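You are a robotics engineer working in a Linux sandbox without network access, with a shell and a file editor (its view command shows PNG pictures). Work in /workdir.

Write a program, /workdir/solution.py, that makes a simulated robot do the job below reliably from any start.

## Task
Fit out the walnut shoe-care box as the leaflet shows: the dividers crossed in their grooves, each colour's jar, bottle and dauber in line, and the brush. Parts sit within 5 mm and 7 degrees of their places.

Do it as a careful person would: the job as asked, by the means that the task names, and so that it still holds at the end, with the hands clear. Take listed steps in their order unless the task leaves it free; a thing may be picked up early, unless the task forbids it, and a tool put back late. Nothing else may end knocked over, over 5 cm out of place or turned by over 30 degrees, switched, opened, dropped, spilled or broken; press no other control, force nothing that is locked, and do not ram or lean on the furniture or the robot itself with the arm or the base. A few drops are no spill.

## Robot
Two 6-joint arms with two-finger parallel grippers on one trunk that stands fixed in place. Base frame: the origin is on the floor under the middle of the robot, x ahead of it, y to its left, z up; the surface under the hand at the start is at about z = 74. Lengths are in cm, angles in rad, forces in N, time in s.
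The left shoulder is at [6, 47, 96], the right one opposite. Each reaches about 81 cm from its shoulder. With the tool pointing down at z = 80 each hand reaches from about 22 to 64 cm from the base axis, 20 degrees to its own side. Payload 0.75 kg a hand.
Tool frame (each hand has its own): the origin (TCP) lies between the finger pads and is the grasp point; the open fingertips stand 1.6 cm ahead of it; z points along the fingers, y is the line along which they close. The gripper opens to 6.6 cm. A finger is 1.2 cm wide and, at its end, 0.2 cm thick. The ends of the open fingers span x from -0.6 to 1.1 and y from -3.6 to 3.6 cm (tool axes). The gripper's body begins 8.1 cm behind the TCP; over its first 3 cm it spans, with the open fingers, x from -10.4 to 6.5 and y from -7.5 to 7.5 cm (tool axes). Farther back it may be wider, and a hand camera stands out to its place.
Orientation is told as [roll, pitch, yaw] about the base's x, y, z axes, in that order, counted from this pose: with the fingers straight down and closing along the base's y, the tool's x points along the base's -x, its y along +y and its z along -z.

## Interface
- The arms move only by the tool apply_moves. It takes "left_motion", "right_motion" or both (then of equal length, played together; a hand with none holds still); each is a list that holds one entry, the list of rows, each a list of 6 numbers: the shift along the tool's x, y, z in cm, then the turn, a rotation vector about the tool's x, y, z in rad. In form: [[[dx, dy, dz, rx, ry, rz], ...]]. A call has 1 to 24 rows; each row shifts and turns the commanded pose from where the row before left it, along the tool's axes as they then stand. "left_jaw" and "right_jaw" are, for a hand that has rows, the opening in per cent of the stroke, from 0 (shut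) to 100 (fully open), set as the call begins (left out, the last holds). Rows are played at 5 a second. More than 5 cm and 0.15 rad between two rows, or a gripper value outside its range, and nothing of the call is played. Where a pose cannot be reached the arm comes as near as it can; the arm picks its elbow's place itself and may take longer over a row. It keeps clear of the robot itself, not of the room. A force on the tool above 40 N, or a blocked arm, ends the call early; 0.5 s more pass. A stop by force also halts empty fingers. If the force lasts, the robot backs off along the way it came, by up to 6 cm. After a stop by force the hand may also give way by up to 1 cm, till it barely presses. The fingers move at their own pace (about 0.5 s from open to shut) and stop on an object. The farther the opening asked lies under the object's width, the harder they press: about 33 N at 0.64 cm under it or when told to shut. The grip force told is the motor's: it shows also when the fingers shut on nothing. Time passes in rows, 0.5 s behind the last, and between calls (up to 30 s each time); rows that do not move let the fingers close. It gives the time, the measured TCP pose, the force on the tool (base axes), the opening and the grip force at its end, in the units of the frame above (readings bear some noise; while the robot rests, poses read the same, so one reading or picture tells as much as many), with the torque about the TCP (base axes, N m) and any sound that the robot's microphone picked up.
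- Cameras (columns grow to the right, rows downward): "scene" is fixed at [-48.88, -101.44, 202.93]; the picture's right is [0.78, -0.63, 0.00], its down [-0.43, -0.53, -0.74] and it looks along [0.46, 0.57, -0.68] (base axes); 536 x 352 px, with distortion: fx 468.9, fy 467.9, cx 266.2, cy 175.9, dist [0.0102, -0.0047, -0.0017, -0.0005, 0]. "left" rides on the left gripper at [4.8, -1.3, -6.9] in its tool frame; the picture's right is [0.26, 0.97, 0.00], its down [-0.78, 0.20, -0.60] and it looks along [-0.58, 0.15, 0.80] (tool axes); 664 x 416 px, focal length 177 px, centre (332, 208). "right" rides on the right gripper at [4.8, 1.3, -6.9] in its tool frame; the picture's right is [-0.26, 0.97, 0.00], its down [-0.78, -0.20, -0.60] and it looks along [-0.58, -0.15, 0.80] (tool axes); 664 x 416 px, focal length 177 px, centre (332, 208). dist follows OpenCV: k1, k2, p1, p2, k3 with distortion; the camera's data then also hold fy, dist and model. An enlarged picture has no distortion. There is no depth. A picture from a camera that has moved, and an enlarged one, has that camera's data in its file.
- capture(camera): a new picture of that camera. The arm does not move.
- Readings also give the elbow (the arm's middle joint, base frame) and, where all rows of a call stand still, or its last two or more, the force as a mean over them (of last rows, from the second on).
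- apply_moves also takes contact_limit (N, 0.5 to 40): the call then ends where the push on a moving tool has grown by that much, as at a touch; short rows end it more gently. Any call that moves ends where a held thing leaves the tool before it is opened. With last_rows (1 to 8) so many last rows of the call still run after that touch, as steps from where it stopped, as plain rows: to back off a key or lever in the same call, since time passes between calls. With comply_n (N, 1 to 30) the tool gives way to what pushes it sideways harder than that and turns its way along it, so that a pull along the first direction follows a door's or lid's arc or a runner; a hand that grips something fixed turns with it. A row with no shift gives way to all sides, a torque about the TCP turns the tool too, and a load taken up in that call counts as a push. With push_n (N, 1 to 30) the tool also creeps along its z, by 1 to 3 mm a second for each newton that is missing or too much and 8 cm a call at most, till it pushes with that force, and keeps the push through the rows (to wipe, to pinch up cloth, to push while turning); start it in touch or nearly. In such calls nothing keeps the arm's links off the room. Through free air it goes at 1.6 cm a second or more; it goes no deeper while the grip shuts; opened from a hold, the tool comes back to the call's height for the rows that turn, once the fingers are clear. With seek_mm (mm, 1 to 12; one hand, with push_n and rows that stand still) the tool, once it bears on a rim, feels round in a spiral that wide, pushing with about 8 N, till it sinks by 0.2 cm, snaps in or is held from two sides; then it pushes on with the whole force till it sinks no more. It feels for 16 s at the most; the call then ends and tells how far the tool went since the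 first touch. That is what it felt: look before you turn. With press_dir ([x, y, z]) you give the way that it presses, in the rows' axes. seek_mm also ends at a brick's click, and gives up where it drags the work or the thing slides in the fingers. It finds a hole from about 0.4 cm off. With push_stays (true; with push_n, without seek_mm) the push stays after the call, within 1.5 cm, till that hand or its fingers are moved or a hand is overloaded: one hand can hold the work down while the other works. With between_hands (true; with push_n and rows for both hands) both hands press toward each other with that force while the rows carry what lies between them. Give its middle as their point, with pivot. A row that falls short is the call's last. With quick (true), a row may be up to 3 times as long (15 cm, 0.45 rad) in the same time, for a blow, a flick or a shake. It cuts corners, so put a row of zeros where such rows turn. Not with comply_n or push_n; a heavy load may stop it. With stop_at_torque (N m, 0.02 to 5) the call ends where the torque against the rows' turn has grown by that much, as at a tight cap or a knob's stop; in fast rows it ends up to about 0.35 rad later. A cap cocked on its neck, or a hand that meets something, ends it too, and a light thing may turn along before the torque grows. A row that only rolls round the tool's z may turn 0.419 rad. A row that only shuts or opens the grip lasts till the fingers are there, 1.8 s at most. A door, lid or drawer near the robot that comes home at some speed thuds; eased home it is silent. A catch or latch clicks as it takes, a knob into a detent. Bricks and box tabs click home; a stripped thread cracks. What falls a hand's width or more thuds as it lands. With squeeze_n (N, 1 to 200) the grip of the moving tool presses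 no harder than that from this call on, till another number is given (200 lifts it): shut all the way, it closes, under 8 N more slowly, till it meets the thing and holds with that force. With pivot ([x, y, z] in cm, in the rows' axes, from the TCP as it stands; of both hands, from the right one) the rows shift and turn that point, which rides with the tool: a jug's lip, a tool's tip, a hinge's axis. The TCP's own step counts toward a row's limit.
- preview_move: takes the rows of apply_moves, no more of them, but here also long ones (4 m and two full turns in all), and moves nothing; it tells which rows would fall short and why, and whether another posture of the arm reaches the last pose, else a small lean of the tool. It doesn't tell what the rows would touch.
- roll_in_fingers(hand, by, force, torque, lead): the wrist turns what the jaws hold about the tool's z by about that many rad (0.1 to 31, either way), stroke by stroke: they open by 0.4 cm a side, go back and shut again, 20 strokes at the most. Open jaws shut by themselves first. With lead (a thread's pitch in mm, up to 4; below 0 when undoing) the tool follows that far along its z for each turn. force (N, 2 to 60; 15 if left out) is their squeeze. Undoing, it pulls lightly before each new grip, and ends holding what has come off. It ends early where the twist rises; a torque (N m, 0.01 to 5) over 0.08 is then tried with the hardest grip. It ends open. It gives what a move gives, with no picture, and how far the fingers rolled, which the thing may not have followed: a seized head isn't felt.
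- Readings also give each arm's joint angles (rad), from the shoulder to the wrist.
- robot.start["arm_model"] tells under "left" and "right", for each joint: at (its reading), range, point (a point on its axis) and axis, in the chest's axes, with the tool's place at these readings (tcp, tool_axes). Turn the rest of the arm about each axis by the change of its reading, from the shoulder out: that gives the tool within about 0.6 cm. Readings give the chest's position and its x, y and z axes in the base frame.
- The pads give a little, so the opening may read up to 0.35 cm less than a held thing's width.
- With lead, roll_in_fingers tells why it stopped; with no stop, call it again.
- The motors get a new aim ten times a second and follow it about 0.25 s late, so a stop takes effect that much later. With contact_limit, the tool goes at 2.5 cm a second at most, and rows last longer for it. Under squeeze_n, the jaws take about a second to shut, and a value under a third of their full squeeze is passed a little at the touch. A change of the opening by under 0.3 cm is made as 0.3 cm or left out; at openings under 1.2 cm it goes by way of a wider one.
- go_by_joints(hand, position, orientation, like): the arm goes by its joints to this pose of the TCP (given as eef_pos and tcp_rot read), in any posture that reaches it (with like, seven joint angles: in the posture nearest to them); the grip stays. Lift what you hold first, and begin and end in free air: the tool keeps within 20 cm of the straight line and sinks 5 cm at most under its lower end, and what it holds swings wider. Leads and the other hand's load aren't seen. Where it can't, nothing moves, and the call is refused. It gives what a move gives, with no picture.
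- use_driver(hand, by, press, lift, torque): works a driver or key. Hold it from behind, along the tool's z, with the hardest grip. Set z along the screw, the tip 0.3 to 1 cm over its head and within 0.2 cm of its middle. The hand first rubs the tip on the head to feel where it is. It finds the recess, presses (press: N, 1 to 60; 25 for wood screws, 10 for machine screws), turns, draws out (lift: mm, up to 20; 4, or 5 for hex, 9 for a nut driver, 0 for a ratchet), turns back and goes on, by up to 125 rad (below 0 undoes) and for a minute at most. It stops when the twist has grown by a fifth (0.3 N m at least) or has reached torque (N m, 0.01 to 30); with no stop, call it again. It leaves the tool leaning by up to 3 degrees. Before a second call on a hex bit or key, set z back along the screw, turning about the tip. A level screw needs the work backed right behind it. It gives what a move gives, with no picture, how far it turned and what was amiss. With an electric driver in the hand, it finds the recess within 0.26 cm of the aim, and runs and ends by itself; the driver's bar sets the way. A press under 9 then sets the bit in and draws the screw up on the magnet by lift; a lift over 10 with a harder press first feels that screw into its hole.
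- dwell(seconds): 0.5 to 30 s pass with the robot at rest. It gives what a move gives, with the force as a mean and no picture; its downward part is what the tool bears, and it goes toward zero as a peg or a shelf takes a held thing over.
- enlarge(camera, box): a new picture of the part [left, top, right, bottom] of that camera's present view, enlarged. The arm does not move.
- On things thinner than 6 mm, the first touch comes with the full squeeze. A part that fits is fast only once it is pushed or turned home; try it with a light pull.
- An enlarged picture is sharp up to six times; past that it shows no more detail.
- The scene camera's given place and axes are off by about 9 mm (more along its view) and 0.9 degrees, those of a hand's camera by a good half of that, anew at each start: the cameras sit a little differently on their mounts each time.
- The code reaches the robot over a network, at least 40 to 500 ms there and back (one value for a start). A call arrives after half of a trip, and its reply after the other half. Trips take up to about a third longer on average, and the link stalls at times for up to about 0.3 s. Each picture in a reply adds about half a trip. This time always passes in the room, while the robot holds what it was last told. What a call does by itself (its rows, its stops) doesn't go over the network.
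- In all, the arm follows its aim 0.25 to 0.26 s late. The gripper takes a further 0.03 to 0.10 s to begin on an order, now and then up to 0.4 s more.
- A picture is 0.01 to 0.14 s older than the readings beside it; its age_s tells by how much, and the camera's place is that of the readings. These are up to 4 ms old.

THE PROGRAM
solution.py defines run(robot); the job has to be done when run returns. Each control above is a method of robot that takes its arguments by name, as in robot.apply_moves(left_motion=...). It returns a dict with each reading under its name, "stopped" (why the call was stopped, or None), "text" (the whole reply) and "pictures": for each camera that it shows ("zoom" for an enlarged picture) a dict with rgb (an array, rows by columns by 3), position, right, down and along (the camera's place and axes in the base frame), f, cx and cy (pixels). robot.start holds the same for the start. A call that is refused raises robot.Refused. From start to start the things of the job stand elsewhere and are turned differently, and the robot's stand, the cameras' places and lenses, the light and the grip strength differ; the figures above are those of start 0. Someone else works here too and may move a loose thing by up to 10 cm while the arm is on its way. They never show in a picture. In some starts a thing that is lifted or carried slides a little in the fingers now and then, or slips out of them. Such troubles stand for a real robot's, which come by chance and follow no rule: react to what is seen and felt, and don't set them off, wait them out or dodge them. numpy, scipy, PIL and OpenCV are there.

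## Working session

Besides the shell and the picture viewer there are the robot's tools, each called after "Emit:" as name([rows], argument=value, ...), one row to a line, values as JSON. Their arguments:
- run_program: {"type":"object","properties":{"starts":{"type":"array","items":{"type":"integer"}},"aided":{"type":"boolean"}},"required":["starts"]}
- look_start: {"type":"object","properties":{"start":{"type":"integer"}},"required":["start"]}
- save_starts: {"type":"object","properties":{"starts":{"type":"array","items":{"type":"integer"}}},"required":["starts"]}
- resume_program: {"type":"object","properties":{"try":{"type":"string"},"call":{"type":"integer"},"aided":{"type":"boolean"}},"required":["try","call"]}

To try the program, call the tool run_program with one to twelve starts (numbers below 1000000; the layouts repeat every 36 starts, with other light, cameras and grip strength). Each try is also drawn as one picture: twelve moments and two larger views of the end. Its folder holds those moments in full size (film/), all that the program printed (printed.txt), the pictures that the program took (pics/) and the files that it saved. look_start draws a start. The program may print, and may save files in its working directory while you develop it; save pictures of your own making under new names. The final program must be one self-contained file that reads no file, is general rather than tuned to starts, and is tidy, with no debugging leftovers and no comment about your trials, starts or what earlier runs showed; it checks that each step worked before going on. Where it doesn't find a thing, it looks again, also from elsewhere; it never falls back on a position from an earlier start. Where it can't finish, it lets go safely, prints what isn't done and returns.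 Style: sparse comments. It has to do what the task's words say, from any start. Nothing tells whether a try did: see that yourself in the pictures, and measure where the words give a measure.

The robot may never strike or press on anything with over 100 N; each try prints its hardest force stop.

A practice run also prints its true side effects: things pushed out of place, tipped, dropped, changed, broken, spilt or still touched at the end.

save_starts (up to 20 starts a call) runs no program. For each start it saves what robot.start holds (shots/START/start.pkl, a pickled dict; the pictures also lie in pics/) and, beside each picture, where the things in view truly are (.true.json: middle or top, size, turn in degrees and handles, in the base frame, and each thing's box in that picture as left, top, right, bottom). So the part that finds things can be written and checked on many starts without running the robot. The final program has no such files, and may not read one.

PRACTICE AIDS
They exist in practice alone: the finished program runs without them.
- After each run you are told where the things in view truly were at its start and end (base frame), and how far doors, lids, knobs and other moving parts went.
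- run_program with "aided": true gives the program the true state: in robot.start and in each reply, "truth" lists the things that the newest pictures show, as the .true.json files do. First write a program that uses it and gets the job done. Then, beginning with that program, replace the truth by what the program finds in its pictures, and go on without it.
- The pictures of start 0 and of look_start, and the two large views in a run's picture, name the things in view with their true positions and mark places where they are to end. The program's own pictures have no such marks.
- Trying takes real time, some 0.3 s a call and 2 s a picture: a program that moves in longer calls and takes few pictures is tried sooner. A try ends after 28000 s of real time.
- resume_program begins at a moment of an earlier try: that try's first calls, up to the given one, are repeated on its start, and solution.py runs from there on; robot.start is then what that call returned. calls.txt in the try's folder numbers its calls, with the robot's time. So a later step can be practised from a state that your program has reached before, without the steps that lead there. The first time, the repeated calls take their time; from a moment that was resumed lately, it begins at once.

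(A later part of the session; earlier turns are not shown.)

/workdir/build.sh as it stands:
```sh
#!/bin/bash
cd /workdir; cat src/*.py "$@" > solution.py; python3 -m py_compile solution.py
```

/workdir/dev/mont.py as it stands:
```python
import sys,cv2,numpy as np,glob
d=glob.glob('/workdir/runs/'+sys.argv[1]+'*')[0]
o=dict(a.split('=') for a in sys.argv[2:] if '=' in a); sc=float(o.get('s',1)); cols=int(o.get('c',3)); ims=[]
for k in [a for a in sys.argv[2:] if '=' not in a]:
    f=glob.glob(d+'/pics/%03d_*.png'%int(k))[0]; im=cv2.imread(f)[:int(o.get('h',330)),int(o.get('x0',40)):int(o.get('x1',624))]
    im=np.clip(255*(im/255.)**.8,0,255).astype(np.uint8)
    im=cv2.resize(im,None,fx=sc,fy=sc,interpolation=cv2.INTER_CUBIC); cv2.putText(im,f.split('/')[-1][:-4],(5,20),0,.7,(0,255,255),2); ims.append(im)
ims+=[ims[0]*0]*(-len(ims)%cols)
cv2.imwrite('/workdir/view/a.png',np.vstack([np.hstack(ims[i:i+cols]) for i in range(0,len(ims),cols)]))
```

Emit:
run_program(starts=[3112,3113,3114,3115,3116,3117,3118,3119,3120,3121,3122,3123], aided=false)

```text
start 3112: the program ran to its end; ended at 919 s after 502 calls; force stops 0; side effects: none; picture: runs/050_start3112/film.png
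truly, at the start (base frame, cm): walnut shoe-care box middle [51.7, -3.1, 76.2], turned -90.0 degrees; long divider middle [36.2, -6.4, 76.5], turned -88.0 degrees; short divider middle [34.9, -25.1, 76.5], turned 3.0 degrees; short divider middle [35.1, -29.3, 76.5], turned 3.0 degrees; short divider middle [35.3, -33.5, 76.5], turned 3.0 degrees; black polish jar middle [65.4, 32.5, 76.6], turned -130.0 degrees; black tint bottle middle [48.3, 25.4, 78.2], turned -53.0 degrees; black dauber middle [58.0, -31.8, 79.8], turned -75.0 degrees; brown polish jar middle [30.2, 17.3, 76.6], turned -69.0 degrees; brown tint bottle middle [58.1, 26.3, 78.2], turned 92.0 degrees; brown dauber middle [49.9, -34.1, 79.8], turned -75.0 degrees; red polish jar middle [59.5, 18.2, 76.6], turned 140.0 degrees; red tint bottle middle [37.6, 13.5, 78.2], turned -169.0 degrees; red dauber middle [45.8, -35.2, 79.8], turned -75.0 degrees; blue polish jar middle [45.1, 17.1, 76.6], turned 78.0 degrees; blue tint bottle middle [31.7, 28.6, 78.2], turned 118.0 degrees
truly, at the end (base frame, cm): walnut shoe-care box middle [51.6, -3.2, 76.2], turned -89.0 degrees; long divider middle [50.5, -0.5, 76.7], turned -89.0 degrees; short divider middle [50.5, -6.3, 76.7], turned -179.0 degrees; short divider middle [50.5, -0.5, 76.7], turned -179.0 degrees; short divider middle [50.5, 5.3, 76.7], turned -180.0 degrees; black polish jar middle [47.7, 8.0, 77.6], turned -160.0 degrees; black tint bottle middle [53.4, 8.3, 79.2], turned -98.0 degrees; black dauber middle [57.6, 8.2, 80.2], turned 16.0 degrees; brown polish jar middle [47.8, 2.1, 77.6], turned -129.0 degrees; brown tint bottle middle [53.7, 2.4, 79.2], turned 48.0 degrees; brown dauber middle [57.8, 2.5, 80.2], turned 31.0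 degrees; red polish jar middle [47.9, -3.5, 77.6], turned 81.0 degrees; red tint bottle middle [53.2, -3.1, 79.2], turned 162.0 degrees; red dauber middle [57.8, -3.3, 80.2], turned 59.0 degrees; blue polish jar middle [47.9, -9.2, 77.6], turned -12.0 degrees; blue tint bottle middle [53.7, -9.2, 79.2], turned -31.0 degrees
The box is fitted out.

start 3113: the program ran to its end; ended at 886 s after 452 calls; force stops 0; side effects: none; picture: runs/050_start3113/film.png
truly, at the start (base frame, cm): walnut shoe-care box middle [47.4, -7.5, 76.2], turned -90.0 degrees; long divider middle [32.6, -5.7, 76.5], turned -75.0 degrees; short divider middle [35.3, -27.2, 76.5], turned -3.0 degrees; short divider middle [35.1, -31.4, 76.5], turned -3.0 degrees; short divider middle [34.8, -35.6, 76.5], turned -3.0 degrees; black polish jar middle [57.5, 12.9, 76.6], turned -166.0 degrees; black tint bottle middle [42.0, 24.7, 78.2], turned -26.0 degrees; black dauber middle [67.2, -37.9, 79.8], turned -90.0 degrees; brown polish jar middle [30.4, 28.7, 76.6], turned 65.0 degrees; brown tint bottle middle [62.8, 23.1, 78.2], turned -129.0 degrees; brown dauber middle [58.8, -37.9, 79.8], turned -90.0 degrees; red polish jar middle [61.8, -4.1, 76.6], turned -146.0 degrees; red tint bottle middle [27.2, 11.4, 78.2], turned -2.0 degrees; red dauber middle [54.6, -37.9, 79.8], turned -90.0 degrees; blue polish jar middle [40.9, 13.9, 76.6], turned 50.0 degrees; blue tint bottle middle [49.8, 21.8, 78.2], turned 142.0 degrees
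truly, at the end (base frame, cm): walnut shoe-care box middle [47.3, -7.5, 76.2], turned -90.0 degrees; long divider middle [46.3, -4.7, 76.7], turned -90.0 degrees; short divider middle [46.3, -10.5, 76.7], turned 0.0 degrees; short divider middle [46.2, -4.7, 76.7], turned -180.0 degrees; short divider middle [46.2, 1.1, 76.7], turned -180.0 degrees; black polish jar middle [43.4, 3.8, 77.6], turned -166.0 degrees; black tint bottle middle [49.0, 3.9, 79.2], turned -86.0 degrees; black dauber middle [53.5, 4.0, 80.2], turned -75.0 degrees; brown polish jar middle [43.4, -1.9, 77.6], turned -40.0 degrees; brown tint bottle middle [49.3, -1.9, 79.2], turned -174.0 degrees; brown dauber middle [53.5, -1.7, 80.2], turned -135.0 degrees; red polish jar middle [43.6, -7.6, 77.6], turned -71.0 degrees; red tint bottle middle [49.1, -7.4, 79.2], turned -17.0 degrees; red dauber middle [53.5, -7.5, 80.2], turned -90.0 degrees; blue polish jar middle [43.5, -13.3, 77.6], turned 125.0 degrees; blue tint bottle middle [49.2, -13.6, 79.2], turned 22.0 degrees
The box is fitted out.

start 3114: the program ran to its end; ended at 906 s after 480 calls; force stops 0; side effects: none; picture: runs/050_start3114/film.png
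truly, at the start (base frame, cm): walnut shoe-care box middle [49.0, -5.0, 76.2], turned -90.0 degrees; long divider middle [35.4, 0.1, 76.5], turned -97.0 degrees; short divider middle [32.9, -27.0, 76.5], turned 24.0 degrees; short divider middle [34.6, -30.8, 76.5], turned 24.0 degrees; short divider middle [36.2, -34.7, 76.5], turned 24.0 degrees; black polish jar middle [33.7, 18.3, 76.6], turned -35.0 degrees; black tint bottle middle [64.2, 33.3, 78.2], turned 79.0 degrees; black dauber middle [67.6, -34.0, 79.8], turned -82.0 degrees; brown polish jar middle [46.4, 30.5, 76.6], turned 20.0 degrees; brown tint bottle middle [57.2, 29.7, 78.2], turned -77.0 degrees; brown dauber middle [59.2, -35.2, 79.8], turned -82.0 degrees; red polish jar middle [52.6, 16.6, 76.6], turned -150.0 degrees; red tint bottle middle [36.5, 27.4, 78.2], turned 143.0 degrees; red dauber middle [55.1, -35.8, 79.8], turned -82.0 degrees; blue polish jar middle [74.8, 23.6, 76.6], turned -109.0 degrees; blue tint bottle middle [65.5, -2.1, 78.2], turned 10.0 degrees
truly, at the end (base frame, cm): walnut shoe-care box middle [49.0, -4.9, 76.2], turned -90.0 degrees; long divider middle [47.9, -2.1, 76.7], turned -90.0 degrees; short divider middle [47.9, -8.0, 76.7], turned 0.0 degrees; short divider middle [47.9, -2.2, 76.7], turned -180.0 degrees; short divider middle [47.9, 3.7, 76.7], turned 180.0 degrees; black polish jar middle [44.9, 6.5, 77.6], turned -5.0 degrees; black tint bottle middle [50.7, 6.6, 79.2], turned 49.0 degrees; black dauber middle [55.2, 6.6, 80.2], turned -36.0 degrees; brown polish jar middle [45.2, 0.7, 77.6], turned 50.0 degrees; brown tint bottle middle [51.1, 0.7, 79.2], turned -77.0 degrees; brown dauber middle [55.2, 0.8, 80.2], turned -83.0 degrees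; red polish jar middle [45.2, -5.0, 77.6], turned -120.0 degrees; red tint bottle middle [50.8, -5.0, 79.2], turned -96.0 degrees; red dauber middle [55.3, -5.0, 80.2], turned -98.0 degrees; blue polish jar middle [45.2, -11.1, 77.6], turned -140.0 degrees; blue tint bottle middle [50.8, -10.7, 79.2], turned 84.0 degrees
Recovering: the blue dauber isn't where it was.
The box is fitted out.

start 3115: the program ran to its end; ended at 1144 s after 585 calls; force stops 0; side effects: none; picture: runs/050_start3115/film.png
truly, at the start (base frame, cm): walnut shoe-care box middle [48.5, 4.7, 76.2], turned -90.0 degrees; long divider middle [31.6, 4.6, 76.5], turned -99.0 degrees; short divider middle [35.1, -14.7, 76.5], turned 5.0 degrees; short divider middle [35.5, -18.9, 76.5], turned 5.0 degrees; short divider middle [35.9, -23.1, 76.5], turned 5.0 degrees; black polish jar middle [51.8, 29.4, 76.6], turned -114.0 degrees; black tint bottle middle [60.6, 26.8, 78.2], turned 64.0 degrees; black dauber middle [58.4, -23.1, 79.8], turned -90.0 degrees; brown polish jar middle [29.0, 28.9, 76.6], turned 44.0 degrees; brown tint bottle middle [40.3, 37.4, 78.2], turned -107.0 degrees; brown dauber middle [50.0, -23.1, 79.8], turned -90.0 degrees; red polish jar middle [61.9, 46.0, 76.6], turned 116.0 degrees; red tint bottle middle [69.7, 36.7, 78.2], turned 111.0 degrees; red dauber middle [45.8, -23.1, 79.8], turned -90.0 degrees; blue polish jar middle [37.7, 28.2, 76.6], turned -46.0 degrees; blue tint bottle middle [60.9, 4.6, 78.2], turned -128.0 degrees
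truly, at the end (base frame, cm): walnut shoe-care box middle [48.4, 4.6, 76.2], turned -90.0 degrees; long divider middle [47.4, 7.4, 76.7], turned -90.0 degrees; short divider middle [47.4, 1.5, 76.7], turned -180.0 degrees; short divider middle [47.3, 7.4, 76.7], turned -180.0 degrees; short divider middle [47.3, 13.2, 76.7], turned -179.0 degrees; black polish jar middle [44.5, 16.2, 77.6], turned 173.0 degrees; black tint bottle middle [50.2, 16.2, 79.2], turned 50.0 degrees; black dauber middle [54.6, 16.2, 80.2], turned -59.0 degrees; brown polish jar middle [44.4, 10.3, 77.6], turned 30.0 degrees; brown tint bottle middle [50.2, 10.1, 79.2], turned -166.0 degrees; brown dauber middle [54.6, 10.4, 80.2], turned -145.0 degrees; red polish jar middle [44.5, 4.5, 77.6], turned 77.0 degrees; red tint bottle middle [50.3, 4.6, 79.2], turned 82.0 degrees; red dauber middle [54.7, 4.6, 80.2], turned -164.0 degrees; blue polish jar middle [44.7, -1.6, 77.6], turned -159.0 degrees; blue tint bottle middle [50.5, -1.5, 79.2], turned -156.0 degrees
Recovering: stopped in row 7 (left hand): the held thing left the tool.
Recovering: the red jar isn't where it was.
Recovering: stopped in row 6 (left hand): the held thing left the tool.
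The box is fitted out.

start 3116: the program ran to its end; ended at 857 s after 463 calls; force stops 0; side effects: none; picture: runs/050_start3116/film.png
truly, at the start (base frame, cm): walnut shoe-care box middle [41.9, -10.2, 76.2], turned -88.0 degrees; long divider middle [28.3, -14.6, 76.5], turned -99.0 degrees; short divider middle [27.8, -31.1, 76.5], turned 3.0 degrees; short divider middle [28.0, -35.3, 76.5], turned 3.0 degrees; short divider middle [28.3, -39.4, 76.5], turned 3.0 degrees; black polish jar middle [55.3, 1.7, 76.6], turned -28.0 degrees; black tint bottle middle [26.1, 34.5, 78.2], turned -133.0 degrees; black dauber middle [53.1, -39.0, 79.8], turned -99.0 degrees; brown polish jar middle [28.5, 9.9, 76.6], turned 164.0 degrees; brown tint bottle middle [55.4, -7.9, 78.2], turned -142.0 degrees; brown dauber middle [44.8, -37.7, 79.8], turned -99.0 degrees; red polish jar middle [55.5, 19.2, 76.6], turned -129.0 degrees; red tint bottle middle [34.8, 20.4, 78.2], turned -63.0 degrees; red dauber middle [40.6, -37.0, 79.8], turned -99.0 degrees; blue polish jar middle [40.0, 10.2, 76.6], turned -57.0 degrees; blue tint bottle middle [54.9, 27.6, 78.2], turned -100.0 degrees
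truly, at the end (base frame, cm): walnut shoe-care box middle [41.8, -10.3, 76.2], turned -87.0 degrees; long divider middle [40.6, -7.6, 76.7], turned -87.0 degrees; short divider middle [40.9, -13.3, 76.7], turned 3.0 degrees; short divider middle [40.6, -7.6, 76.7], turned 3.0 degrees; short divider middle [40.4, -1.8, 76.7], turned 3.0 degrees; black polish jar middle [37.1, 0.8, 77.6], turned -88.0 degrees; black tint bottle middle [43.3, 1.3, 79.2], turned -56.0 degrees; black dauber middle [47.4, 1.4, 80.2], turned -21.0 degrees; brown polish jar middle [37.5, -4.8, 77.6], turned 136.0 degrees; brown tint bottle middle [43.4, -4.7, 79.2], turned -155.0 degrees; brown dauber middle [47.8, -4.4, 80.2], turned -22.0 degrees; red polish jar middle [38.0, -10.6, 77.6], turned 158.0 degrees; red tint bottle middle [43.7, -10.5, 79.2], turned 45.0 degrees; red dauber middle [48.0, -10.1, 80.2], turned -82.0 degrees; blue polish jar middle [38.4, -16.5, 77.6], turned -174.0 degrees; blue tint bottle middle [43.8, -16.0, 79.2], turned -54.0 degrees
The box is fitted out.

start 3117: the program ran to its end; ended at 1041 s after 485 calls; force stops 0; side effects: none; picture: runs/050_start3117/film.png
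truly, at the start (base frame, cm): walnut shoe-care box middle [42.4, -6.3, 76.2], turned -94.0 degrees; long divider middle [26.0, -15.2, 76.5], turned -94.0 degrees; short divider middle [30.3, -32.3, 76.5], turned -17.0 degrees; short divider middle [29.1, -36.3, 76.5], turned -17.0 degrees; short divider middle [27.9, -40.3, 76.5], turned -17.0 degrees; black polish jar middle [25.3, 20.1, 76.6], turned -114.0 degrees; black tint bottle middle [25.8, 7.9, 78.2], turned -4.0 degrees; black dauber middle [56.4, -39.3, 79.8], turned -89.0 degrees; brown polish jar middle [62.2, 20.2, 76.6], turned -144.0 degrees; brown tint bottle middle [55.9, 30.8, 78.2], turned -56.0 degrees; brown dauber middle [48.0, -39.4, 79.8], turned -89.0 degrees; red polish jar middle [56.9, -14.0, 76.6], turned 16.0 degrees; red tint bottle middle [34.2, 21.8, 78.2], turned -169.0 degrees; red dauber middle [43.8, -39.5, 79.8], turned -89.0 degrees; blue polish jar middle [43.1, 19.6, 76.6], turned 174.0 degrees; blue tint bottle middle [57.2, 1.1, 78.2], turned 39.0 degrees
truly, at the end (base frame, cm): walnut shoe-care box middle [42.4, -6.3, 76.2], turned -94.0 degrees; long divider middle [41.5, -3.5, 76.7], turned 86.0 degrees; short divider middle [41.0, -9.4, 76.7], turned -4.0 degrees; short divider middle [41.5, -3.5, 76.7], turned 176.0 degrees; short divider middle [41.8, 2.3, 76.7], turned 176.0 degrees; black polish jar middle [39.3, 5.3, 77.6], turned -118.0 degrees; black tint bottle middle [45.0, 4.9, 79.2], turned 8.0 degrees; black dauber middle [49.4, 4.6, 80.2], turned -123.0 degrees; brown polish jar middle [39.0, -0.6, 77.6], turned -147.0 degrees; brown tint bottle middle [44.7, -0.9, 79.2], turned -120.0 degrees; brown dauber middle [49.0, -1.1, 80.2], turned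 -93.0 degrees; red polish jar middle [38.4, -6.3, 77.6], turned 42.0 degrees; red tint bottle middle [44.3, -6.6, 79.2], turned 67.0 degrees; red dauber middle [48.5, -6.9, 80.2], turned -93.0 degrees; blue polish jar middle [37.8, -11.9, 77.6], turned 35.0 degrees; blue tint bottle middle [44.0, -12.2, 79.2], turned 85.0 degrees
Recovering: the blue bottle isn't where it was.
Recovering: the box isn't where it was.
The box is fitted out.

start 3118: the program ran to its end; ended at 1055 s after 539 calls; force stops 0; side effects: none; picture: runs/050_start3118/film.png
truly, at the start (base frame, cm): walnut shoe-care box middle [49.2, -14.3, 76.2], turned -91.0 degrees; long divider middle [32.5, -12.7, 76.5], turned -74.0 degrees; short divider middle [35.4, -35.0, 76.5], turned -6.0 degrees; short divider middle [35.0, -39.2, 76.5], turned -6.0 degrees; short divider middle [34.6, -43.4, 76.5], turned -6.0 degrees; black polish jar middle [61.8, 24.2, 76.6], turned 52.0 degrees; black tint bottle middle [63.5, 2.3, 78.2], turned -48.0 degrees; black dauber middle [64.5, -45.7, 79.8], turned -103.0 degrees; brown polish jar middle [33.2, 17.3, 76.6], turned 125.0 degrees; brown tint bottle middle [63.1, -17.4, 78.2], turned 44.0 degrees; brown dauber middle [56.3, -43.8, 79.8], turned -103.0 degrees; red polish jar middle [47.3, 16.6, 76.6], turned -22.0 degrees; red tint bottle middle [31.4, 29.1, 78.2], turned 67.0 degrees; red dauber middle [52.2, -42.9, 79.8], turned -103.0 degrees; blue polish jar middle [32.6, 9.0, 76.6], turned -151.0 degrees; blue tint bottle middle [47.2, 8.5, 78.2], turned -54.0 degrees
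truly, at the end (base frame, cm): walnut shoe-care box middle [49.1, -14.2, 76.2], turned -91.0 degrees; long divider middle [48.1, -11.4, 76.7], turned -91.0 degrees; short divider middle [48.0, -17.2, 76.7], turned -1.0 degrees; short divider middle [48.1, -11.4, 76.7], turned 179.0 degrees; short divider middle [48.2, -5.6, 76.7], turned -1.0 degrees; black polish jar middle [45.3, -2.8, 77.6], turned 36.0 degrees; black tint bottle middle [51.2, -2.7, 79.2], turned -20.0 degrees; black dauber middle [55.6, -2.9, 80.2], turned -30.0 degrees; brown polish jar middle [45.3, -8.7, 77.6], turned -116.0 degrees; brown tint bottle middle [51.1, -8.6, 79.2], turned 57.0 degrees; brown dauber middle [55.4, -8.6, 80.2], turned -32.0 degrees; red polish jar middle [45.3, -14.5, 77.6], turned 36.0 degrees; red tint bottle middle [50.9, -14.4, 79.2], turned 30.0 degrees; red dauber middle [55.4, -14.4, 80.2], turned -74.0 degrees; blue polish jar middle [44.9, -19.8, 77.6], turned -122.0 degrees; blue tint bottle middle [50.9, -20.2, 79.2], turned -175.0 degrees
Recovering: stopped in row 6 (left hand): the held thing left the tool.
The box is fitted out.

start 3119: the program ran to its end; ended at 525 s after 201 calls; force stops 0; side effects: none; picture: runs/050_start3119/film.png
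truly, at the start (base frame, cm): walnut shoe-care box middle [52.1, 1.2, 76.2], turned -89.0 degrees; long divider middle [38.4, -1.0, 76.5], turned -85.0 degrees; short divider middle [43.3, -18.1, 76.5], turned -4.0 degrees; short divider middle [43.0, -22.3, 76.5], turned -4.0 degrees; short divider middle [42.7, -26.5, 76.5], turned -4.0 degrees; black polish jar middle [54.3, 22.3, 76.6], turned 153.0 degrees; black tint bottle middle [41.8, 30.5, 78.2], turned -90.0 degrees; black dauber middle [68.0, -27.4, 79.8], turned -82.0 degrees; brown polish jar middle [36.3, 20.7, 76.6], turned 57.0 degrees; brown tint bottle middle [65.4, 34.1, 78.2], turned 47.0 degrees; brown dauber middle [59.7, -28.5, 79.8], turned -82.0 degrees; red polish jar middle [66.4, 23.8, 76.6], turned -67.0 degrees; red tint bottle middle [51.2, 35.5, 78.2], turned -99.0 degrees; red dauber middle [55.5, -29.1, 79.8], turned -82.0 degrees; blue polish jar middle [44.6, 23.2, 76.6], turned -63.0 degrees; blue tint bottle middle [64.0, 14.8, 78.2], turned -176.0 degrees
truly, at the end (base frame, cm): walnut shoe-care box middle [52.1, 1.1, 76.2], turned -89.0 degrees; long divider middle [50.9, 3.9, 76.7], turned -89.0 degrees; short divider middle [50.9, 3.9, 76.7], turned 1.0 degrees; short divider middle [51.1, -1.9, 76.7], turned -179.0 degrees; short divider middle [41.6, 2.2, 74.8], turned -82.0 degrees; black tint bottle middle [41.8, 30.5, 78.2], turned -90.0 degrees; black dauber middle [68.0, -27.4, 79.8], turned -82.0 degrees; brown polish jar middle [36.3, 20.7, 76.6], turned 57.0 degrees; brown tint bottle middle [65.4, 34.1, 78.2], turned 47.0 degrees; brown dauber middle [59.7, -28.5, 79.8], turned -82.0 degrees; red polish jar middle [66.4, 23.8, 76.6], turned -67.0 degrees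; red tint bottle middle [51.2, 35.5, 78.2], turned -99.0 degrees; red dauber middle [55.5, -29.1, 79.8], turned -82.0 degrees; blue polish jar middle [44.6, 23.2, 76.6], turned -63.0 degrees; blue dauber middle [63.9, -28.0, 79.8], turned -82.0 degrees; buffing brush middle [58.8, -20.6, 76.5], turned -84.0 degrees
Recovering: stopped in row 7 (left hand): the held thing left the tool.
Not in place: short divider, black jar, brown jar, red jar, blue jar, black bottle, brown bottle, red bottle, blue bottle, black dauber, brown dauber, red dauber, blue dauber, brush

start 3120: the program ran to its end; ended at 1051 s after 520 calls; force stops 0; side effects: none; picture: runs/050_start3120/film.png
truly, at the start (base frame, cm): walnut shoe-care box middle [46.3, 2.7, 76.2], turned -91.0 degrees; long divider middle [31.9, 0.0, 76.5], turned -77.0 degrees; short divider middle [33.1, -16.1, 76.5], turned 4.0 degrees; short divider middle [33.4, -20.3, 76.5], turned 4.0 degrees; short divider middle [33.7, -24.5, 76.5], turned 4.0 degrees; black polish jar middle [67.8, 30.8, 76.6], turned 174.0 degrees; black tint bottle middle [39.7, 33.4, 78.2], turned -26.0 degrees; black dauber middle [59.0, -29.1, 79.8], turned -91.0 degrees; brown polish jar middle [51.0, 31.2, 76.6], turned 179.0 degrees; brown tint bottle middle [58.8, 33.0, 78.2], turned -80.0 degrees; brown dauber middle [50.6, -29.0, 79.8], turned -91.0 degrees; red polish jar middle [64.9, 17.6, 76.6], turned 52.0 degrees; red tint bottle middle [33.2, 25.5, 78.2], turned 141.0 degrees; red dauber middle [46.4, -29.0, 79.8], turned -91.0 degrees; blue polish jar middle [49.0, 24.0, 76.6], turned -62.0 degrees; blue tint bottle middle [62.4, 8.6, 78.2], turned -127.0 degrees
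truly, at the end (base frame, cm): walnut shoe-care box middle [46.3, 2.7, 76.2], turned -91.0 degrees; long divider middle [45.2, 5.4, 76.7], turned -91.0 degrees; short divider middle [45.1, -0.3, 76.7], turned 179.0 degrees; short divider middle [45.2, 5.5, 76.7], turned 179.0 degrees; short divider middle [45.3, 11.3, 76.7], turned -1.0 degrees; black polish jar middle [42.7, 14.1, 77.6], turned 173.0 degrees; black tint bottle middle [48.2, 14.1, 79.2], turned -57.0 degrees; black dauber middle [52.7, 14.0, 80.2], turned 11.0 degrees; brown polish jar middle [42.5, 8.2, 77.6], turned 148.0 degrees; brown tint bottle middle [48.2, 8.2, 79.2], turned -111.0 degrees; brown dauber middle [52.6, 8.1, 80.2], turned 43.0 degrees; red polish jar middle [42.4, 2.5, 77.6], turned 66.0 degrees; red tint bottle middle [48.0, 2.6, 79.2], turned 64.0 degrees; red dauber middle [52.4, 2.4, 80.2], turned 29.0 degrees; blue polish jar middle [42.4, -3.4, 77.6], turned -138.0 degrees; blue tint bottle middle [48.1, -3.5, 79.2], turned -157.0 degrees
The box is fitted out.

start 3121: the program ran to its end; ended at 1139 s after 493 calls; force stops 0; side effects: none; picture: runs/050_start3121/film.png
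truly, at the start (base frame, cm): walnut shoe-care box middle [43.0, 0.7, 76.2], turned -89.0 degrees; long divider middle [27.3, 4.1, 76.5], turned -100.0 degrees; short divider middle [31.2, -18.4, 76.5], turned 2.0 degrees; short divider middle [31.3, -22.6, 76.5], turned 2.0 degrees; short divider middle [31.5, -26.8, 76.5], turned 2.0 degrees; black polish jar middle [58.0, 5.3, 76.6], turned 96.0 degrees; black tint bottle middle [31.2, 23.5, 78.2], turned -46.0 degrees; black dauber middle [53.4, -27.0, 79.8], turned -75.0 degrees; brown polish jar middle [56.3, 19.3, 76.6], turned -113.0 degrees; brown tint bottle middle [53.3, 31.8, 78.2], turned -151.0 degrees; brown dauber middle [45.2, -29.2, 79.8], turned -75.0 degrees; red polish jar middle [44.2, 31.8, 76.6], turned 26.0 degrees; red tint bottle middle [22.8, 20.7, 78.2], turned 132.0 degrees; red dauber middle [41.2, -30.3, 79.8], turned -75.0 degrees; blue polish jar middle [43.0, 22.3, 76.6], turned 82.0 degrees; blue tint bottle middle [34.9, 35.6, 78.2], turned -12.0 degrees
truly, at the end (base frame, cm): walnut shoe-care box middle [43.5, 3.6, 76.2], turned -88.0 degrees; long divider middle [42.3, 6.3, 76.7], turned -88.0 degrees; short divider middle [42.6, 0.5, 76.7], turned 2.0 degrees; short divider middle [42.3, 6.3, 76.7], turned -178.0 degrees; short divider middle [42.0, 12.1, 76.7], turned -177.0 degrees; black polish jar middle [39.3, 14.7, 77.6], turned 174.0 degrees; black tint bottle middle [44.8, 15.0, 79.2], turned -43.0 degrees; black dauber middle [49.3, 15.4, 80.2], turned -26.0 degrees; brown polish jar middle [39.4, 8.9, 77.6], turned -125.0 degrees; brown tint bottle middle [45.2, 9.3, 79.2], turned -178.0 degrees; brown dauber middle [49.6, 9.5, 80.2], turned 48.0 degrees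; red polish jar middle [39.6, 3.3, 77.6], turned -15.0 degrees; red tint bottle middle [45.4, 3.5, 79.2], turned -135.0 degrees; red dauber middle [49.7, 3.6, 80.2], turned 48.0 degrees; blue polish jar middle [39.8, -2.8, 77.6], turned 10.0 degrees; blue tint bottle middle [45.8, -2.4, 79.2], turned -144.0 degrees
Recovering: the box isn't where it was.
The box is fitted out.

start 3122: the program ran to its end; ended at 1204 s after 618 calls; force stops 0; side effects: none; picture: runs/050_start3122/film.png
truly, at the start (base frame, cm): walnut shoe-care box middle [51.4, -9.9, 76.2], turned -93.0 degrees; long divider middle [36.1, -5.8, 76.5], turned -99.0 degrees; short divider middle [40.1, -31.0, 76.5], turned 8.0 degrees; short divider middle [40.7, -35.2, 76.5], turned 8.0 degrees; short divider middle [41.3, -39.4, 76.5], turned 8.0 degrees; black polish jar middle [66.6, -12.1, 76.6], turned -129.0 degrees; black tint bottle middle [57.9, 10.4, 78.2], turned 103.0 degrees; black dauber middle [74.7, -36.3, 79.8], turned -72.0 degrees; brown polish jar middle [36.8, 13.6, 76.6], turned -144.0 degrees; brown tint bottle middle [66.5, -3.5, 78.2], turned -126.0 degrees; brown dauber middle [66.7, -38.8, 79.8], turned -72.0 degrees; red polish jar middle [57.8, 17.8, 76.6], turned -8.0 degrees; red tint bottle middle [43.5, 25.3, 78.2], turned -138.0 degrees; red dauber middle [62.7, -40.1, 79.8], turned -72.0 degrees; blue polish jar middle [45.6, 10.5, 76.6], turned -67.0 degrees; blue tint bottle middle [72.4, 30.1, 78.2], turned 86.0 degrees
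truly, at the end (base frame, cm): walnut shoe-care box middle [51.2, -10.0, 76.2], turned -93.0 degrees; long divider middle [50.3, -7.2, 76.7], turned -93.0 degrees; short divider middle [50.0, -13.0, 76.7], turned -2.0 degrees; short divider middle [50.3, -7.2, 76.7], turned 177.0 degrees; short divider middle [50.5, -1.3, 76.7], turned 177.0 degrees; black polish jar middle [47.7, 1.7, 77.6], turned -146.0 degrees; black tint bottle middle [53.5, 1.3, 79.2], turned 85.0 degrees; black dauber middle [58.0, 1.2, 80.2], turned -47.0 degrees; brown polish jar middle [47.6, -4.2, 77.6], turned 123.0 degrees; brown tint bottle middle [53.3, -4.6, 79.2], turned -159.0 degrees; brown dauber middle [57.7, -4.6, 80.2], turned -59.0 degrees; red polish jar middle [47.2, -10.1, 77.6], turned 34.0 degrees; red tint bottle middle [53.1, -10.3, 79.2], turned 69.0 degrees; red dauber middle [57.4, -10.4, 80.2], turned -44.0 degrees; blue polish jar middle [46.9, -15.6, 77.6], turned 6.0 degrees; blue tint bottle middle [52.6, -15.8, 79.2], turned 39.0 degrees
Recovering: stopped in row 8 (right hand): the held thing left the tool.
Recovering: the black dauber can't be put down as it is held.
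Recovering: the box isn't where it was.
The box is fitted out.

start 3123: the program ran to its end; ended at 977 s after 484 calls; force stops 0; side effects: none; picture: runs/050_start3123/film.png
truly, at the start (base frame, cm): walnut shoe-care box middle [46.8, -12.8, 76.2], turned -91.0 degrees; long divider middle [33.9, -14.8, 76.5], turned -91.0 degrees; short divider middle [33.1, -35.6, 76.5], turned -2.0 degrees; short divider middle [33.0, -39.8, 76.5], turned -2.0 degrees; short divider middle [32.8, -44.0, 76.5], turned -2.0 degrees; black polish jar middle [62.1, -21.3, 76.6], turned 65.0 degrees; black tint bottle middle [42.7, 20.3, 78.2], turned -98.0 degrees; black dauber middle [59.9, -43.2, 79.8], turned -81.0 degrees; brown polish jar middle [35.4, 9.7, 76.6], turned 118.0 degrees; brown tint bottle middle [58.7, 13.9, 78.2], turned 44.0 degrees; brown dauber middle [51.7, -44.6, 79.8], turned -81.0 degrees; red polish jar middle [61.7, 4.0, 76.6], turned -56.0 degrees; red tint bottle middle [34.4, 18.8, 78.2], turned -2.0 degrees; red dauber middle [47.5, -45.3, 79.8], turned -81.0 degrees; blue polish jar middle [26.1, -11.1, 76.6], turned -153.0 degrees; blue tint bottle middle [46.7, 9.0, 78.2], turned -15.0 degrees
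truly, at the end (base frame, cm): walnut shoe-care box middle [46.9, -12.7, 76.2], turned -91.0 degrees; long divider middle [45.8, -9.9, 76.7], turned -91.0 degrees; short divider middle [45.7, -15.7, 76.7], turned -1.0 degrees; short divider middle [45.9, -10.0, 76.7], turned 179.0 degrees; short divider middle [46.0, -4.1, 76.7], turned -1.0 degrees; black polish jar middle [43.3, -1.2, 77.6], turned 93.0 degrees; black tint bottle middle [49.0, -1.3, 79.2], turned -9.0 degrees; black dauber middle [53.4, -1.4, 80.2], turned -7.0 degrees; brown polish jar middle [43.2, -6.7, 77.6], turned 147.0 degrees; brown tint bottle middle [49.1, -7.2, 79.2], turned 72.0 degrees; brown dauber middle [53.2, -7.2, 80.2], turned -7.0 degrees; red polish jar middle [42.9, -12.9, 77.6], turned -73.0 degrees; red tint bottle middle [48.7, -12.9, 79.2], turned -94.0 degrees; red dauber middle [53.1, -13.1, 80.2], turned -22.0 degrees; blue polish jar middle [42.8, -18.5, 77.6], turned 176.0 degrees; blue tint bottle middle [48.7, -18.5, 79.2], turned -121.0 degrees
The box is fitted out.
```

```bash
cd /workdir && ls runs/050_start3119/pics/*.png | sed 's/.*\///; s/.png//' | tr '\n' ' '; echo; sed -n 95,150p runs/050_start3119/calls.txt | tr '\n' ';'
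```

```text
000_left 000_right 000_scene 004_left 006_left 009_left 011_left 014_left 016_left 020_right 023_right 025_right 028_right 030_right 033_right 036_right 039_right 043_right 047_right 054_left 056_left 061_left 064_left 067_left 074_left 079_left 089_left 092_left 094_left 099_right 107_right 113_right 123_right 125_right 133_right 138_right 142_right 152_right 154_right 163_right 168_right 176_right 181_left 192_left 200_left 203_left 206_left 210_right 212_right 214_right 218_right 220_right 222_right 226_right 228_right 230_right 234_right 236_right 238_right 241_right 
95 246.0 s capture;96 250.9 s apply_moves;97 251.3 s capture;98 253.9 s apply_moves;99 256.0 s apply_moves;100 257.8 s apply_moves;101 259.1 s apply_moves;102 260.6 s apply_moves;103 263.7 s apply_moves;104 264.2 s capture;105 266.7 s apply_moves;106 270.8 s apply_moves;107 272.4 s apply_moves;108 272.8 s capture;109 275.0 s apply_moves;110 277.1 s apply_moves;111 278.6 s apply_moves;112 279.1 s capture;113 281.4 s apply_moves;114 286.6 s apply_moves;115 290.5 s apply_moves;116 295.3 s apply_moves;117 296.8 s apply_moves;118 299.1 s apply_moves;119 301.0 s apply_moves;120 301.5 s capture;121 306.2 s apply_moves;122 306.6 s capture;123 309.1 s apply_moves;124 310.4 s apply_moves;125 312.5 s apply_moves;126 314.0 s apply_moves;127 315.4 s apply_moves;128 316.9 s apply_moves;129 319.4 s apply_moves;130 319.9 s capture;131 321.9 s apply_moves;132 326.9 s apply_moves;133 329.0 s apply_moves;134 329.4 s capture;135 331.8 s apply_moves;136 333.1 s apply_moves;137 334.4 s apply_moves;138 336.2 s apply_moves;139 337.8 s apply_moves;140 340.1 s apply_moves;141 342.0 s apply_moves;142 342.4 s capture;143 348.7 s apply_moves;144 350.0 s apply_moves;145 354.6 s apply_moves;146 355.0 s capture;147 357.3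 s apply_moves;148 359.4 s apply_moves;149 361.1 s apply_moves;150 362.9 s apply_moves;
```

View /workdir/runs/050_start3119/film.png

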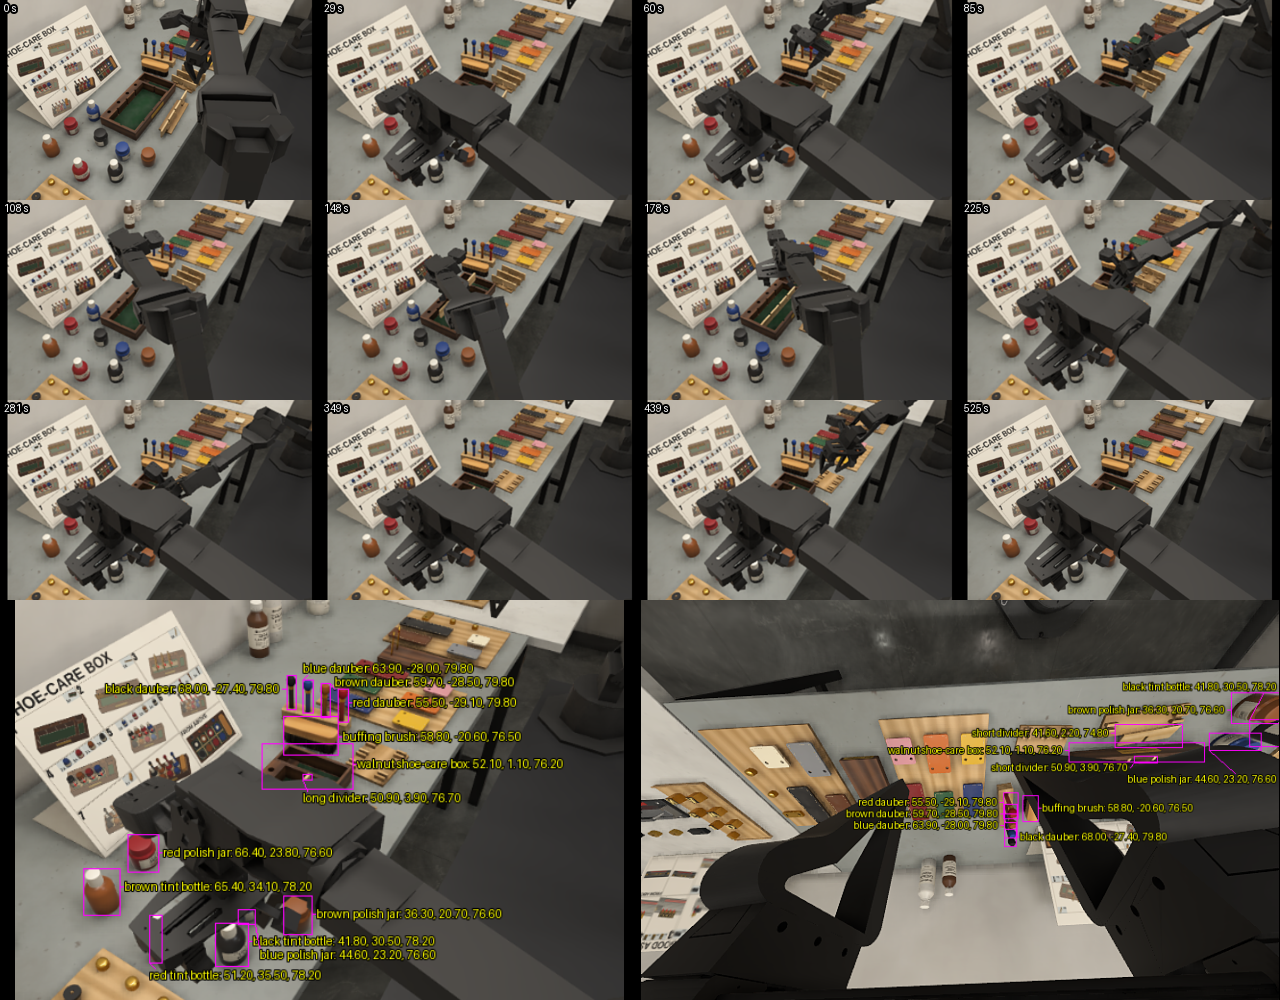

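```bash
cd /workdir && python3 dev/mont.py 050_start3119 168 176 181 192 200 203 206 210 212 s=1 c=3; sed -n 150,201p runs/050_start3119/calls.txt | tr '\n' ';'
```

```text
150 362.9 s apply_moves;151 364.2 s apply_moves;152 365.6 s apply_moves;153 366.9 s apply_moves;154 368.4 s apply_moves;155 371.0 s apply_moves;156 371.5 s capture;157 373.6 s apply_moves;158 375.7 s apply_moves;159 377.0 s apply_moves;160 378.5 s apply_moves;161 380.9 s apply_moves;162 382.8 s apply_moves;163 386.4 s apply_moves;164 386.8 s capture;165 391.6 s apply_moves;166 392.0 s capture;167 398.2 s apply_moves;168 400.2 s apply_moves;169 400.6 s capture;170 411.8 s apply_moves;171 416.0 s apply_moves;172 416.4 s capture;173 425.6 s apply_moves;174 426.1 s capture;175 430.9 s apply_moves;176 431.3 s capture;177 437.5 s apply_moves;178 439.4 s apply_moves;179 439.8 s capture;180 450.3 s apply_moves;181 450.8 s capture;182 455.5 s apply_moves;183 455.9 s capture;184 462.1 s apply_moves;185 464.1 s apply_moves;186 464.5 s capture;187 474.8 s apply_moves;188 475.2 s capture;189 480.0 s apply_moves;190 480.4 s capture;191 486.7 s apply_moves;192 488.6 s apply_moves;193 489.0 s capture;194 499.6 s apply_moves;195 500.1 s capture;196 504.8 s apply_moves;197 505.3 s capture;198 511.4 s apply_moves;199 513.4 s apply_moves;200 513.9 s capture;201 524.4 s apply_moves;
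```

View /workdir/view/a.png

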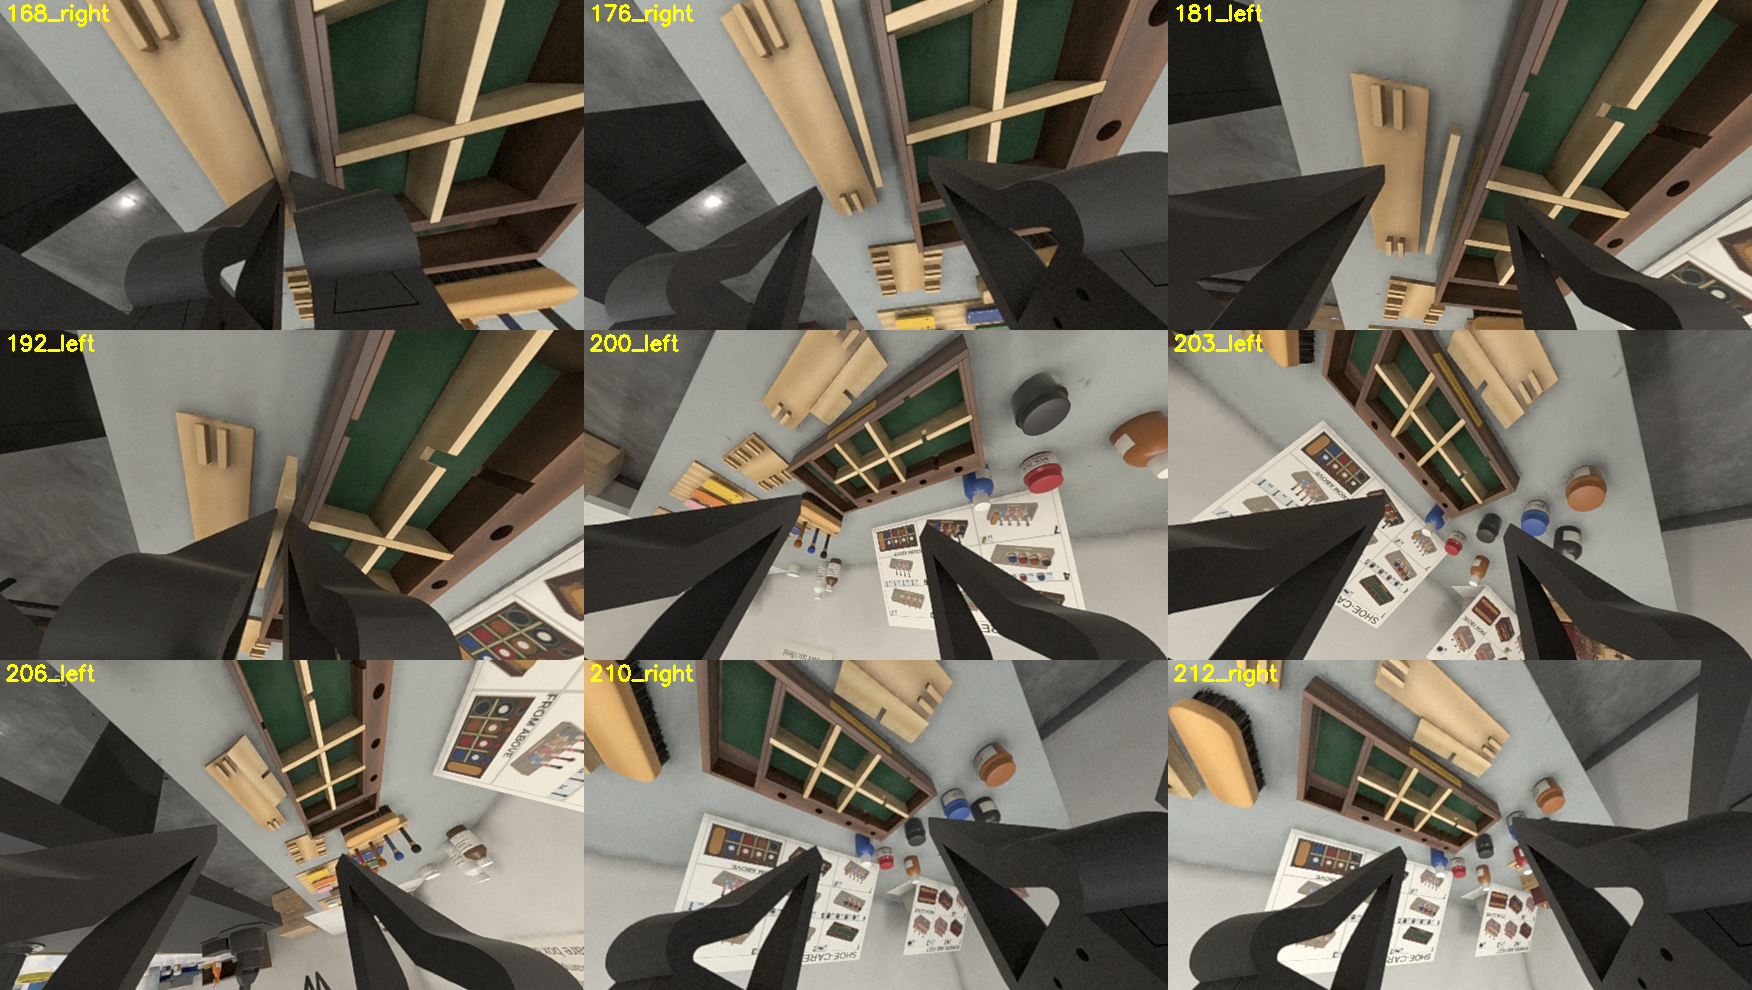

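```bash
cd /workdir && cat dev/main_exp.py; echo ------; cat dev/drop2.py; echo ------; ls dev; cp -r src src_050; ./build.sh dev/hook.py dev/main_exp.py
```

```text
def run(robot):
    np.set_printoptions(suppress=True, linewidth=200)
    robot = Recorder(robot)
    try:
        Job(robot).run()
    except Exception:
        print(traceback.format_exc())
    robot.save()
------


# ---- practice only: lets go of dividers so that they land lying, beside the rack or over the box; ends after the dividers
import os, re
_number = int(re.findall(r'start(\d+)', os.getcwd())[-1]) if re.findall(r'start(\d+)', os.getcwd()) else -1
_todo = ["long", "short"]
_plain_pick, _plain_advance = Job.pick, Job.advance
_rng = np.random.default_rng(max(_number, 0))
def _pick(self, leg):
    _plain_pick(self, leg)
    name = leg.part.kind.name
    for word in _todo:
        if word in name:
            _todo.remove(word)
            arm, kind, bench = leg.arm, leg.part.kind, self.bench
            if _number % 2:
                here = arm.load; best = None
                for _ in range(400):
                    a, r = _rng.uniform(0, 6.28), _rng.uniform(0, 9)
                    T = about(carry(here, kind.middle), here[:3, 0] * _rng.choice([-1, 1]) * 0.6, (r * np.cos(a), r * np.sin(a), 0)) @ arm.tool
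                    cost = arm.strain(T) + 0.1 * r - 2 * min(bench.room(shifted(T, -3 * UP)[None], arm.balls)[0][0], 2) + 9 * (not bench.ground.bears((T @ inv(arm.held[1]))[None], kind.balls)[0])
                    if best is None or cost < best[0]: best = cost, T
                arm.glide(best[1], 1.0, False)
            else:
                goal = arm.angles(shifted(bench.where(leg.seat) @ leg.turns[1] @ arm.held[1], 7 * UP))[0]
                t = _rng.uniform(0.55, 0.95)
                T = arm.true_pose(arm.now * (1 - t) + goal * t); T[2, 3] = arm.true_pose(goal)[2, 3]
                bench.travel(arm, arm.angles(T)[0])
            print('DROP', name, carry(arm.load, kind.middle).round(1))
            arm.grip(OPEN)
            raise Stopped('dropped')
Job.pick = _pick
Job.advance = lambda self: STEPS[1] not in self.checked and _plain_advance(self)
------
Tw.npy
boxfits.pkl
cache
cases.py
cmd_exp.py
drop.py
drop2.py
e1.py
ed.py
endcheck.py
exp_base.py
grounds.pkl
hook.py
joints.py
judge.py
last_dev_solution.py
lastpics.py
lib.py
light.pkl
lint.py
m1.py
m2.pkl
m2.py
m3.py
main_exp.py
main_map.py
margins.py
meas.py
mont.py
mounts.pkl
moved.py
pics.py
plot.py
poses16.pkl
scene1.npy
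scenes.py
shades.pkl
sheet.py
state.py
survey_exp.py
t1.py
t10.py
t11.py
t12.py
t13.py
t14.py
t15.py
t16.py
t17.py
t18.py
t19.py
t2.py
t20.py
t21.py
t22.py
t23.py
t24.py
t25.py
t26.py
t27.py
t28.py
t3.py
t30.py
t31.py
t32.py
t33.py
t34.py
t35.py
t36.py
t37.py
t38.py
t39.py
t4.py
t40.py
t41.py
t42.py
t43.py
t44.py
t45.py
t46.py
t47.py
t48.py
t49.py
t5.py
t50.py
t51.py
t52.py
t53.py
t54.py
t55.py
t56.py
t57.py
t58.py
t59.py
t6.py
t60.py
t61.py
t62.py
t63.py
t64.py
t65.py
t66.py
t67.py
t7.py
t8.py
t9.py
views9.py
```

Emit:
run_program(starts=[3119], aided=true)

```text
start 3119: the program ran to its end; ended at 1252 s after 538 calls; force stops 0; side effects: none; picture: runs/051_start3119/film.png
truly, at the start (base frame, cm): walnut shoe-care box middle [52.1, 1.2, 76.2], turned -89.0 degrees; long divider middle [38.4, -1.0, 76.5], turned -85.0 degrees; short divider middle [43.3, -18.1, 76.5], turned -4.0 degrees; short divider middle [43.0, -22.3, 76.5], turned -4.0 degrees; short divider middle [42.7, -26.5, 76.5], turned -4.0 degrees; black polish jar middle [54.3, 22.3, 76.6], turned 153.0 degrees; black tint bottle middle [41.8, 30.5, 78.2], turned -90.0 degrees; black dauber middle [68.0, -27.4, 79.8], turned -82.0 degrees; brown polish jar middle [36.3, 20.7, 76.6], turned 57.0 degrees; brown tint bottle middle [65.4, 34.1, 78.2], turned 47.0 degrees; brown dauber middle [59.7, -28.5, 79.8], turned -82.0 degrees; red polish jar middle [66.4, 23.8, 76.6], turned -67.0 degrees; red tint bottle middle [51.2, 35.5, 78.2], turned -99.0 degrees; red dauber middle [55.5, -29.1, 79.8], turned -82.0 degrees; blue polish jar middle [44.6, 23.2, 76.6], turned -63.0 degrees; blue tint bottle middle [64.0, 14.8, 78.2], turned -176.0 degrees
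truly, at the end (base frame, cm): walnut shoe-care box middle [52.1, 1.2, 76.2], turned -89.0 degrees; long divider middle [51.0, 3.9, 76.7], turned -89.0 degrees; short divider middle [51.0, 3.9, 76.7], turned 1.0 degrees; short divider middle [51.1, -1.9, 76.7], turned -179.0 degrees; black dauber middle [58.2, 12.7, 80.2], turned -22.0 degrees; brown tint bottle middle [54.0, 6.7, 79.2], turned 19.0 degrees; brown dauber middle [58.3, 6.9, 80.2], turned -141.0 degrees; red polish jar middle [48.4, 0.9, 77.6], turned -81.0 degrees; red tint bottle middle [54.1, 1.0, 79.2], turned 139.0 degrees; red dauber middle [58.4, 1.1, 80.2], turned -158.0 degrees; blue polish jar middle [48.4, -4.9, 77.6], turned 179.0 degrees; blue tint bottle middle [54.1, -4.9, 79.2], turned 142.0 degrees; blue dauber middle [58.4, -4.7, 80.2], turned -82.0 degrees; buffing brush middle [52.4, -10.7, 77.5], turned -89.0 degrees; yellow leather sample middle [42.1, -38.3, 75.8], turned -90.0 degrees; orange leather sample middle [43.0, -46.5, 75.8], turned -90.0 degrees
```

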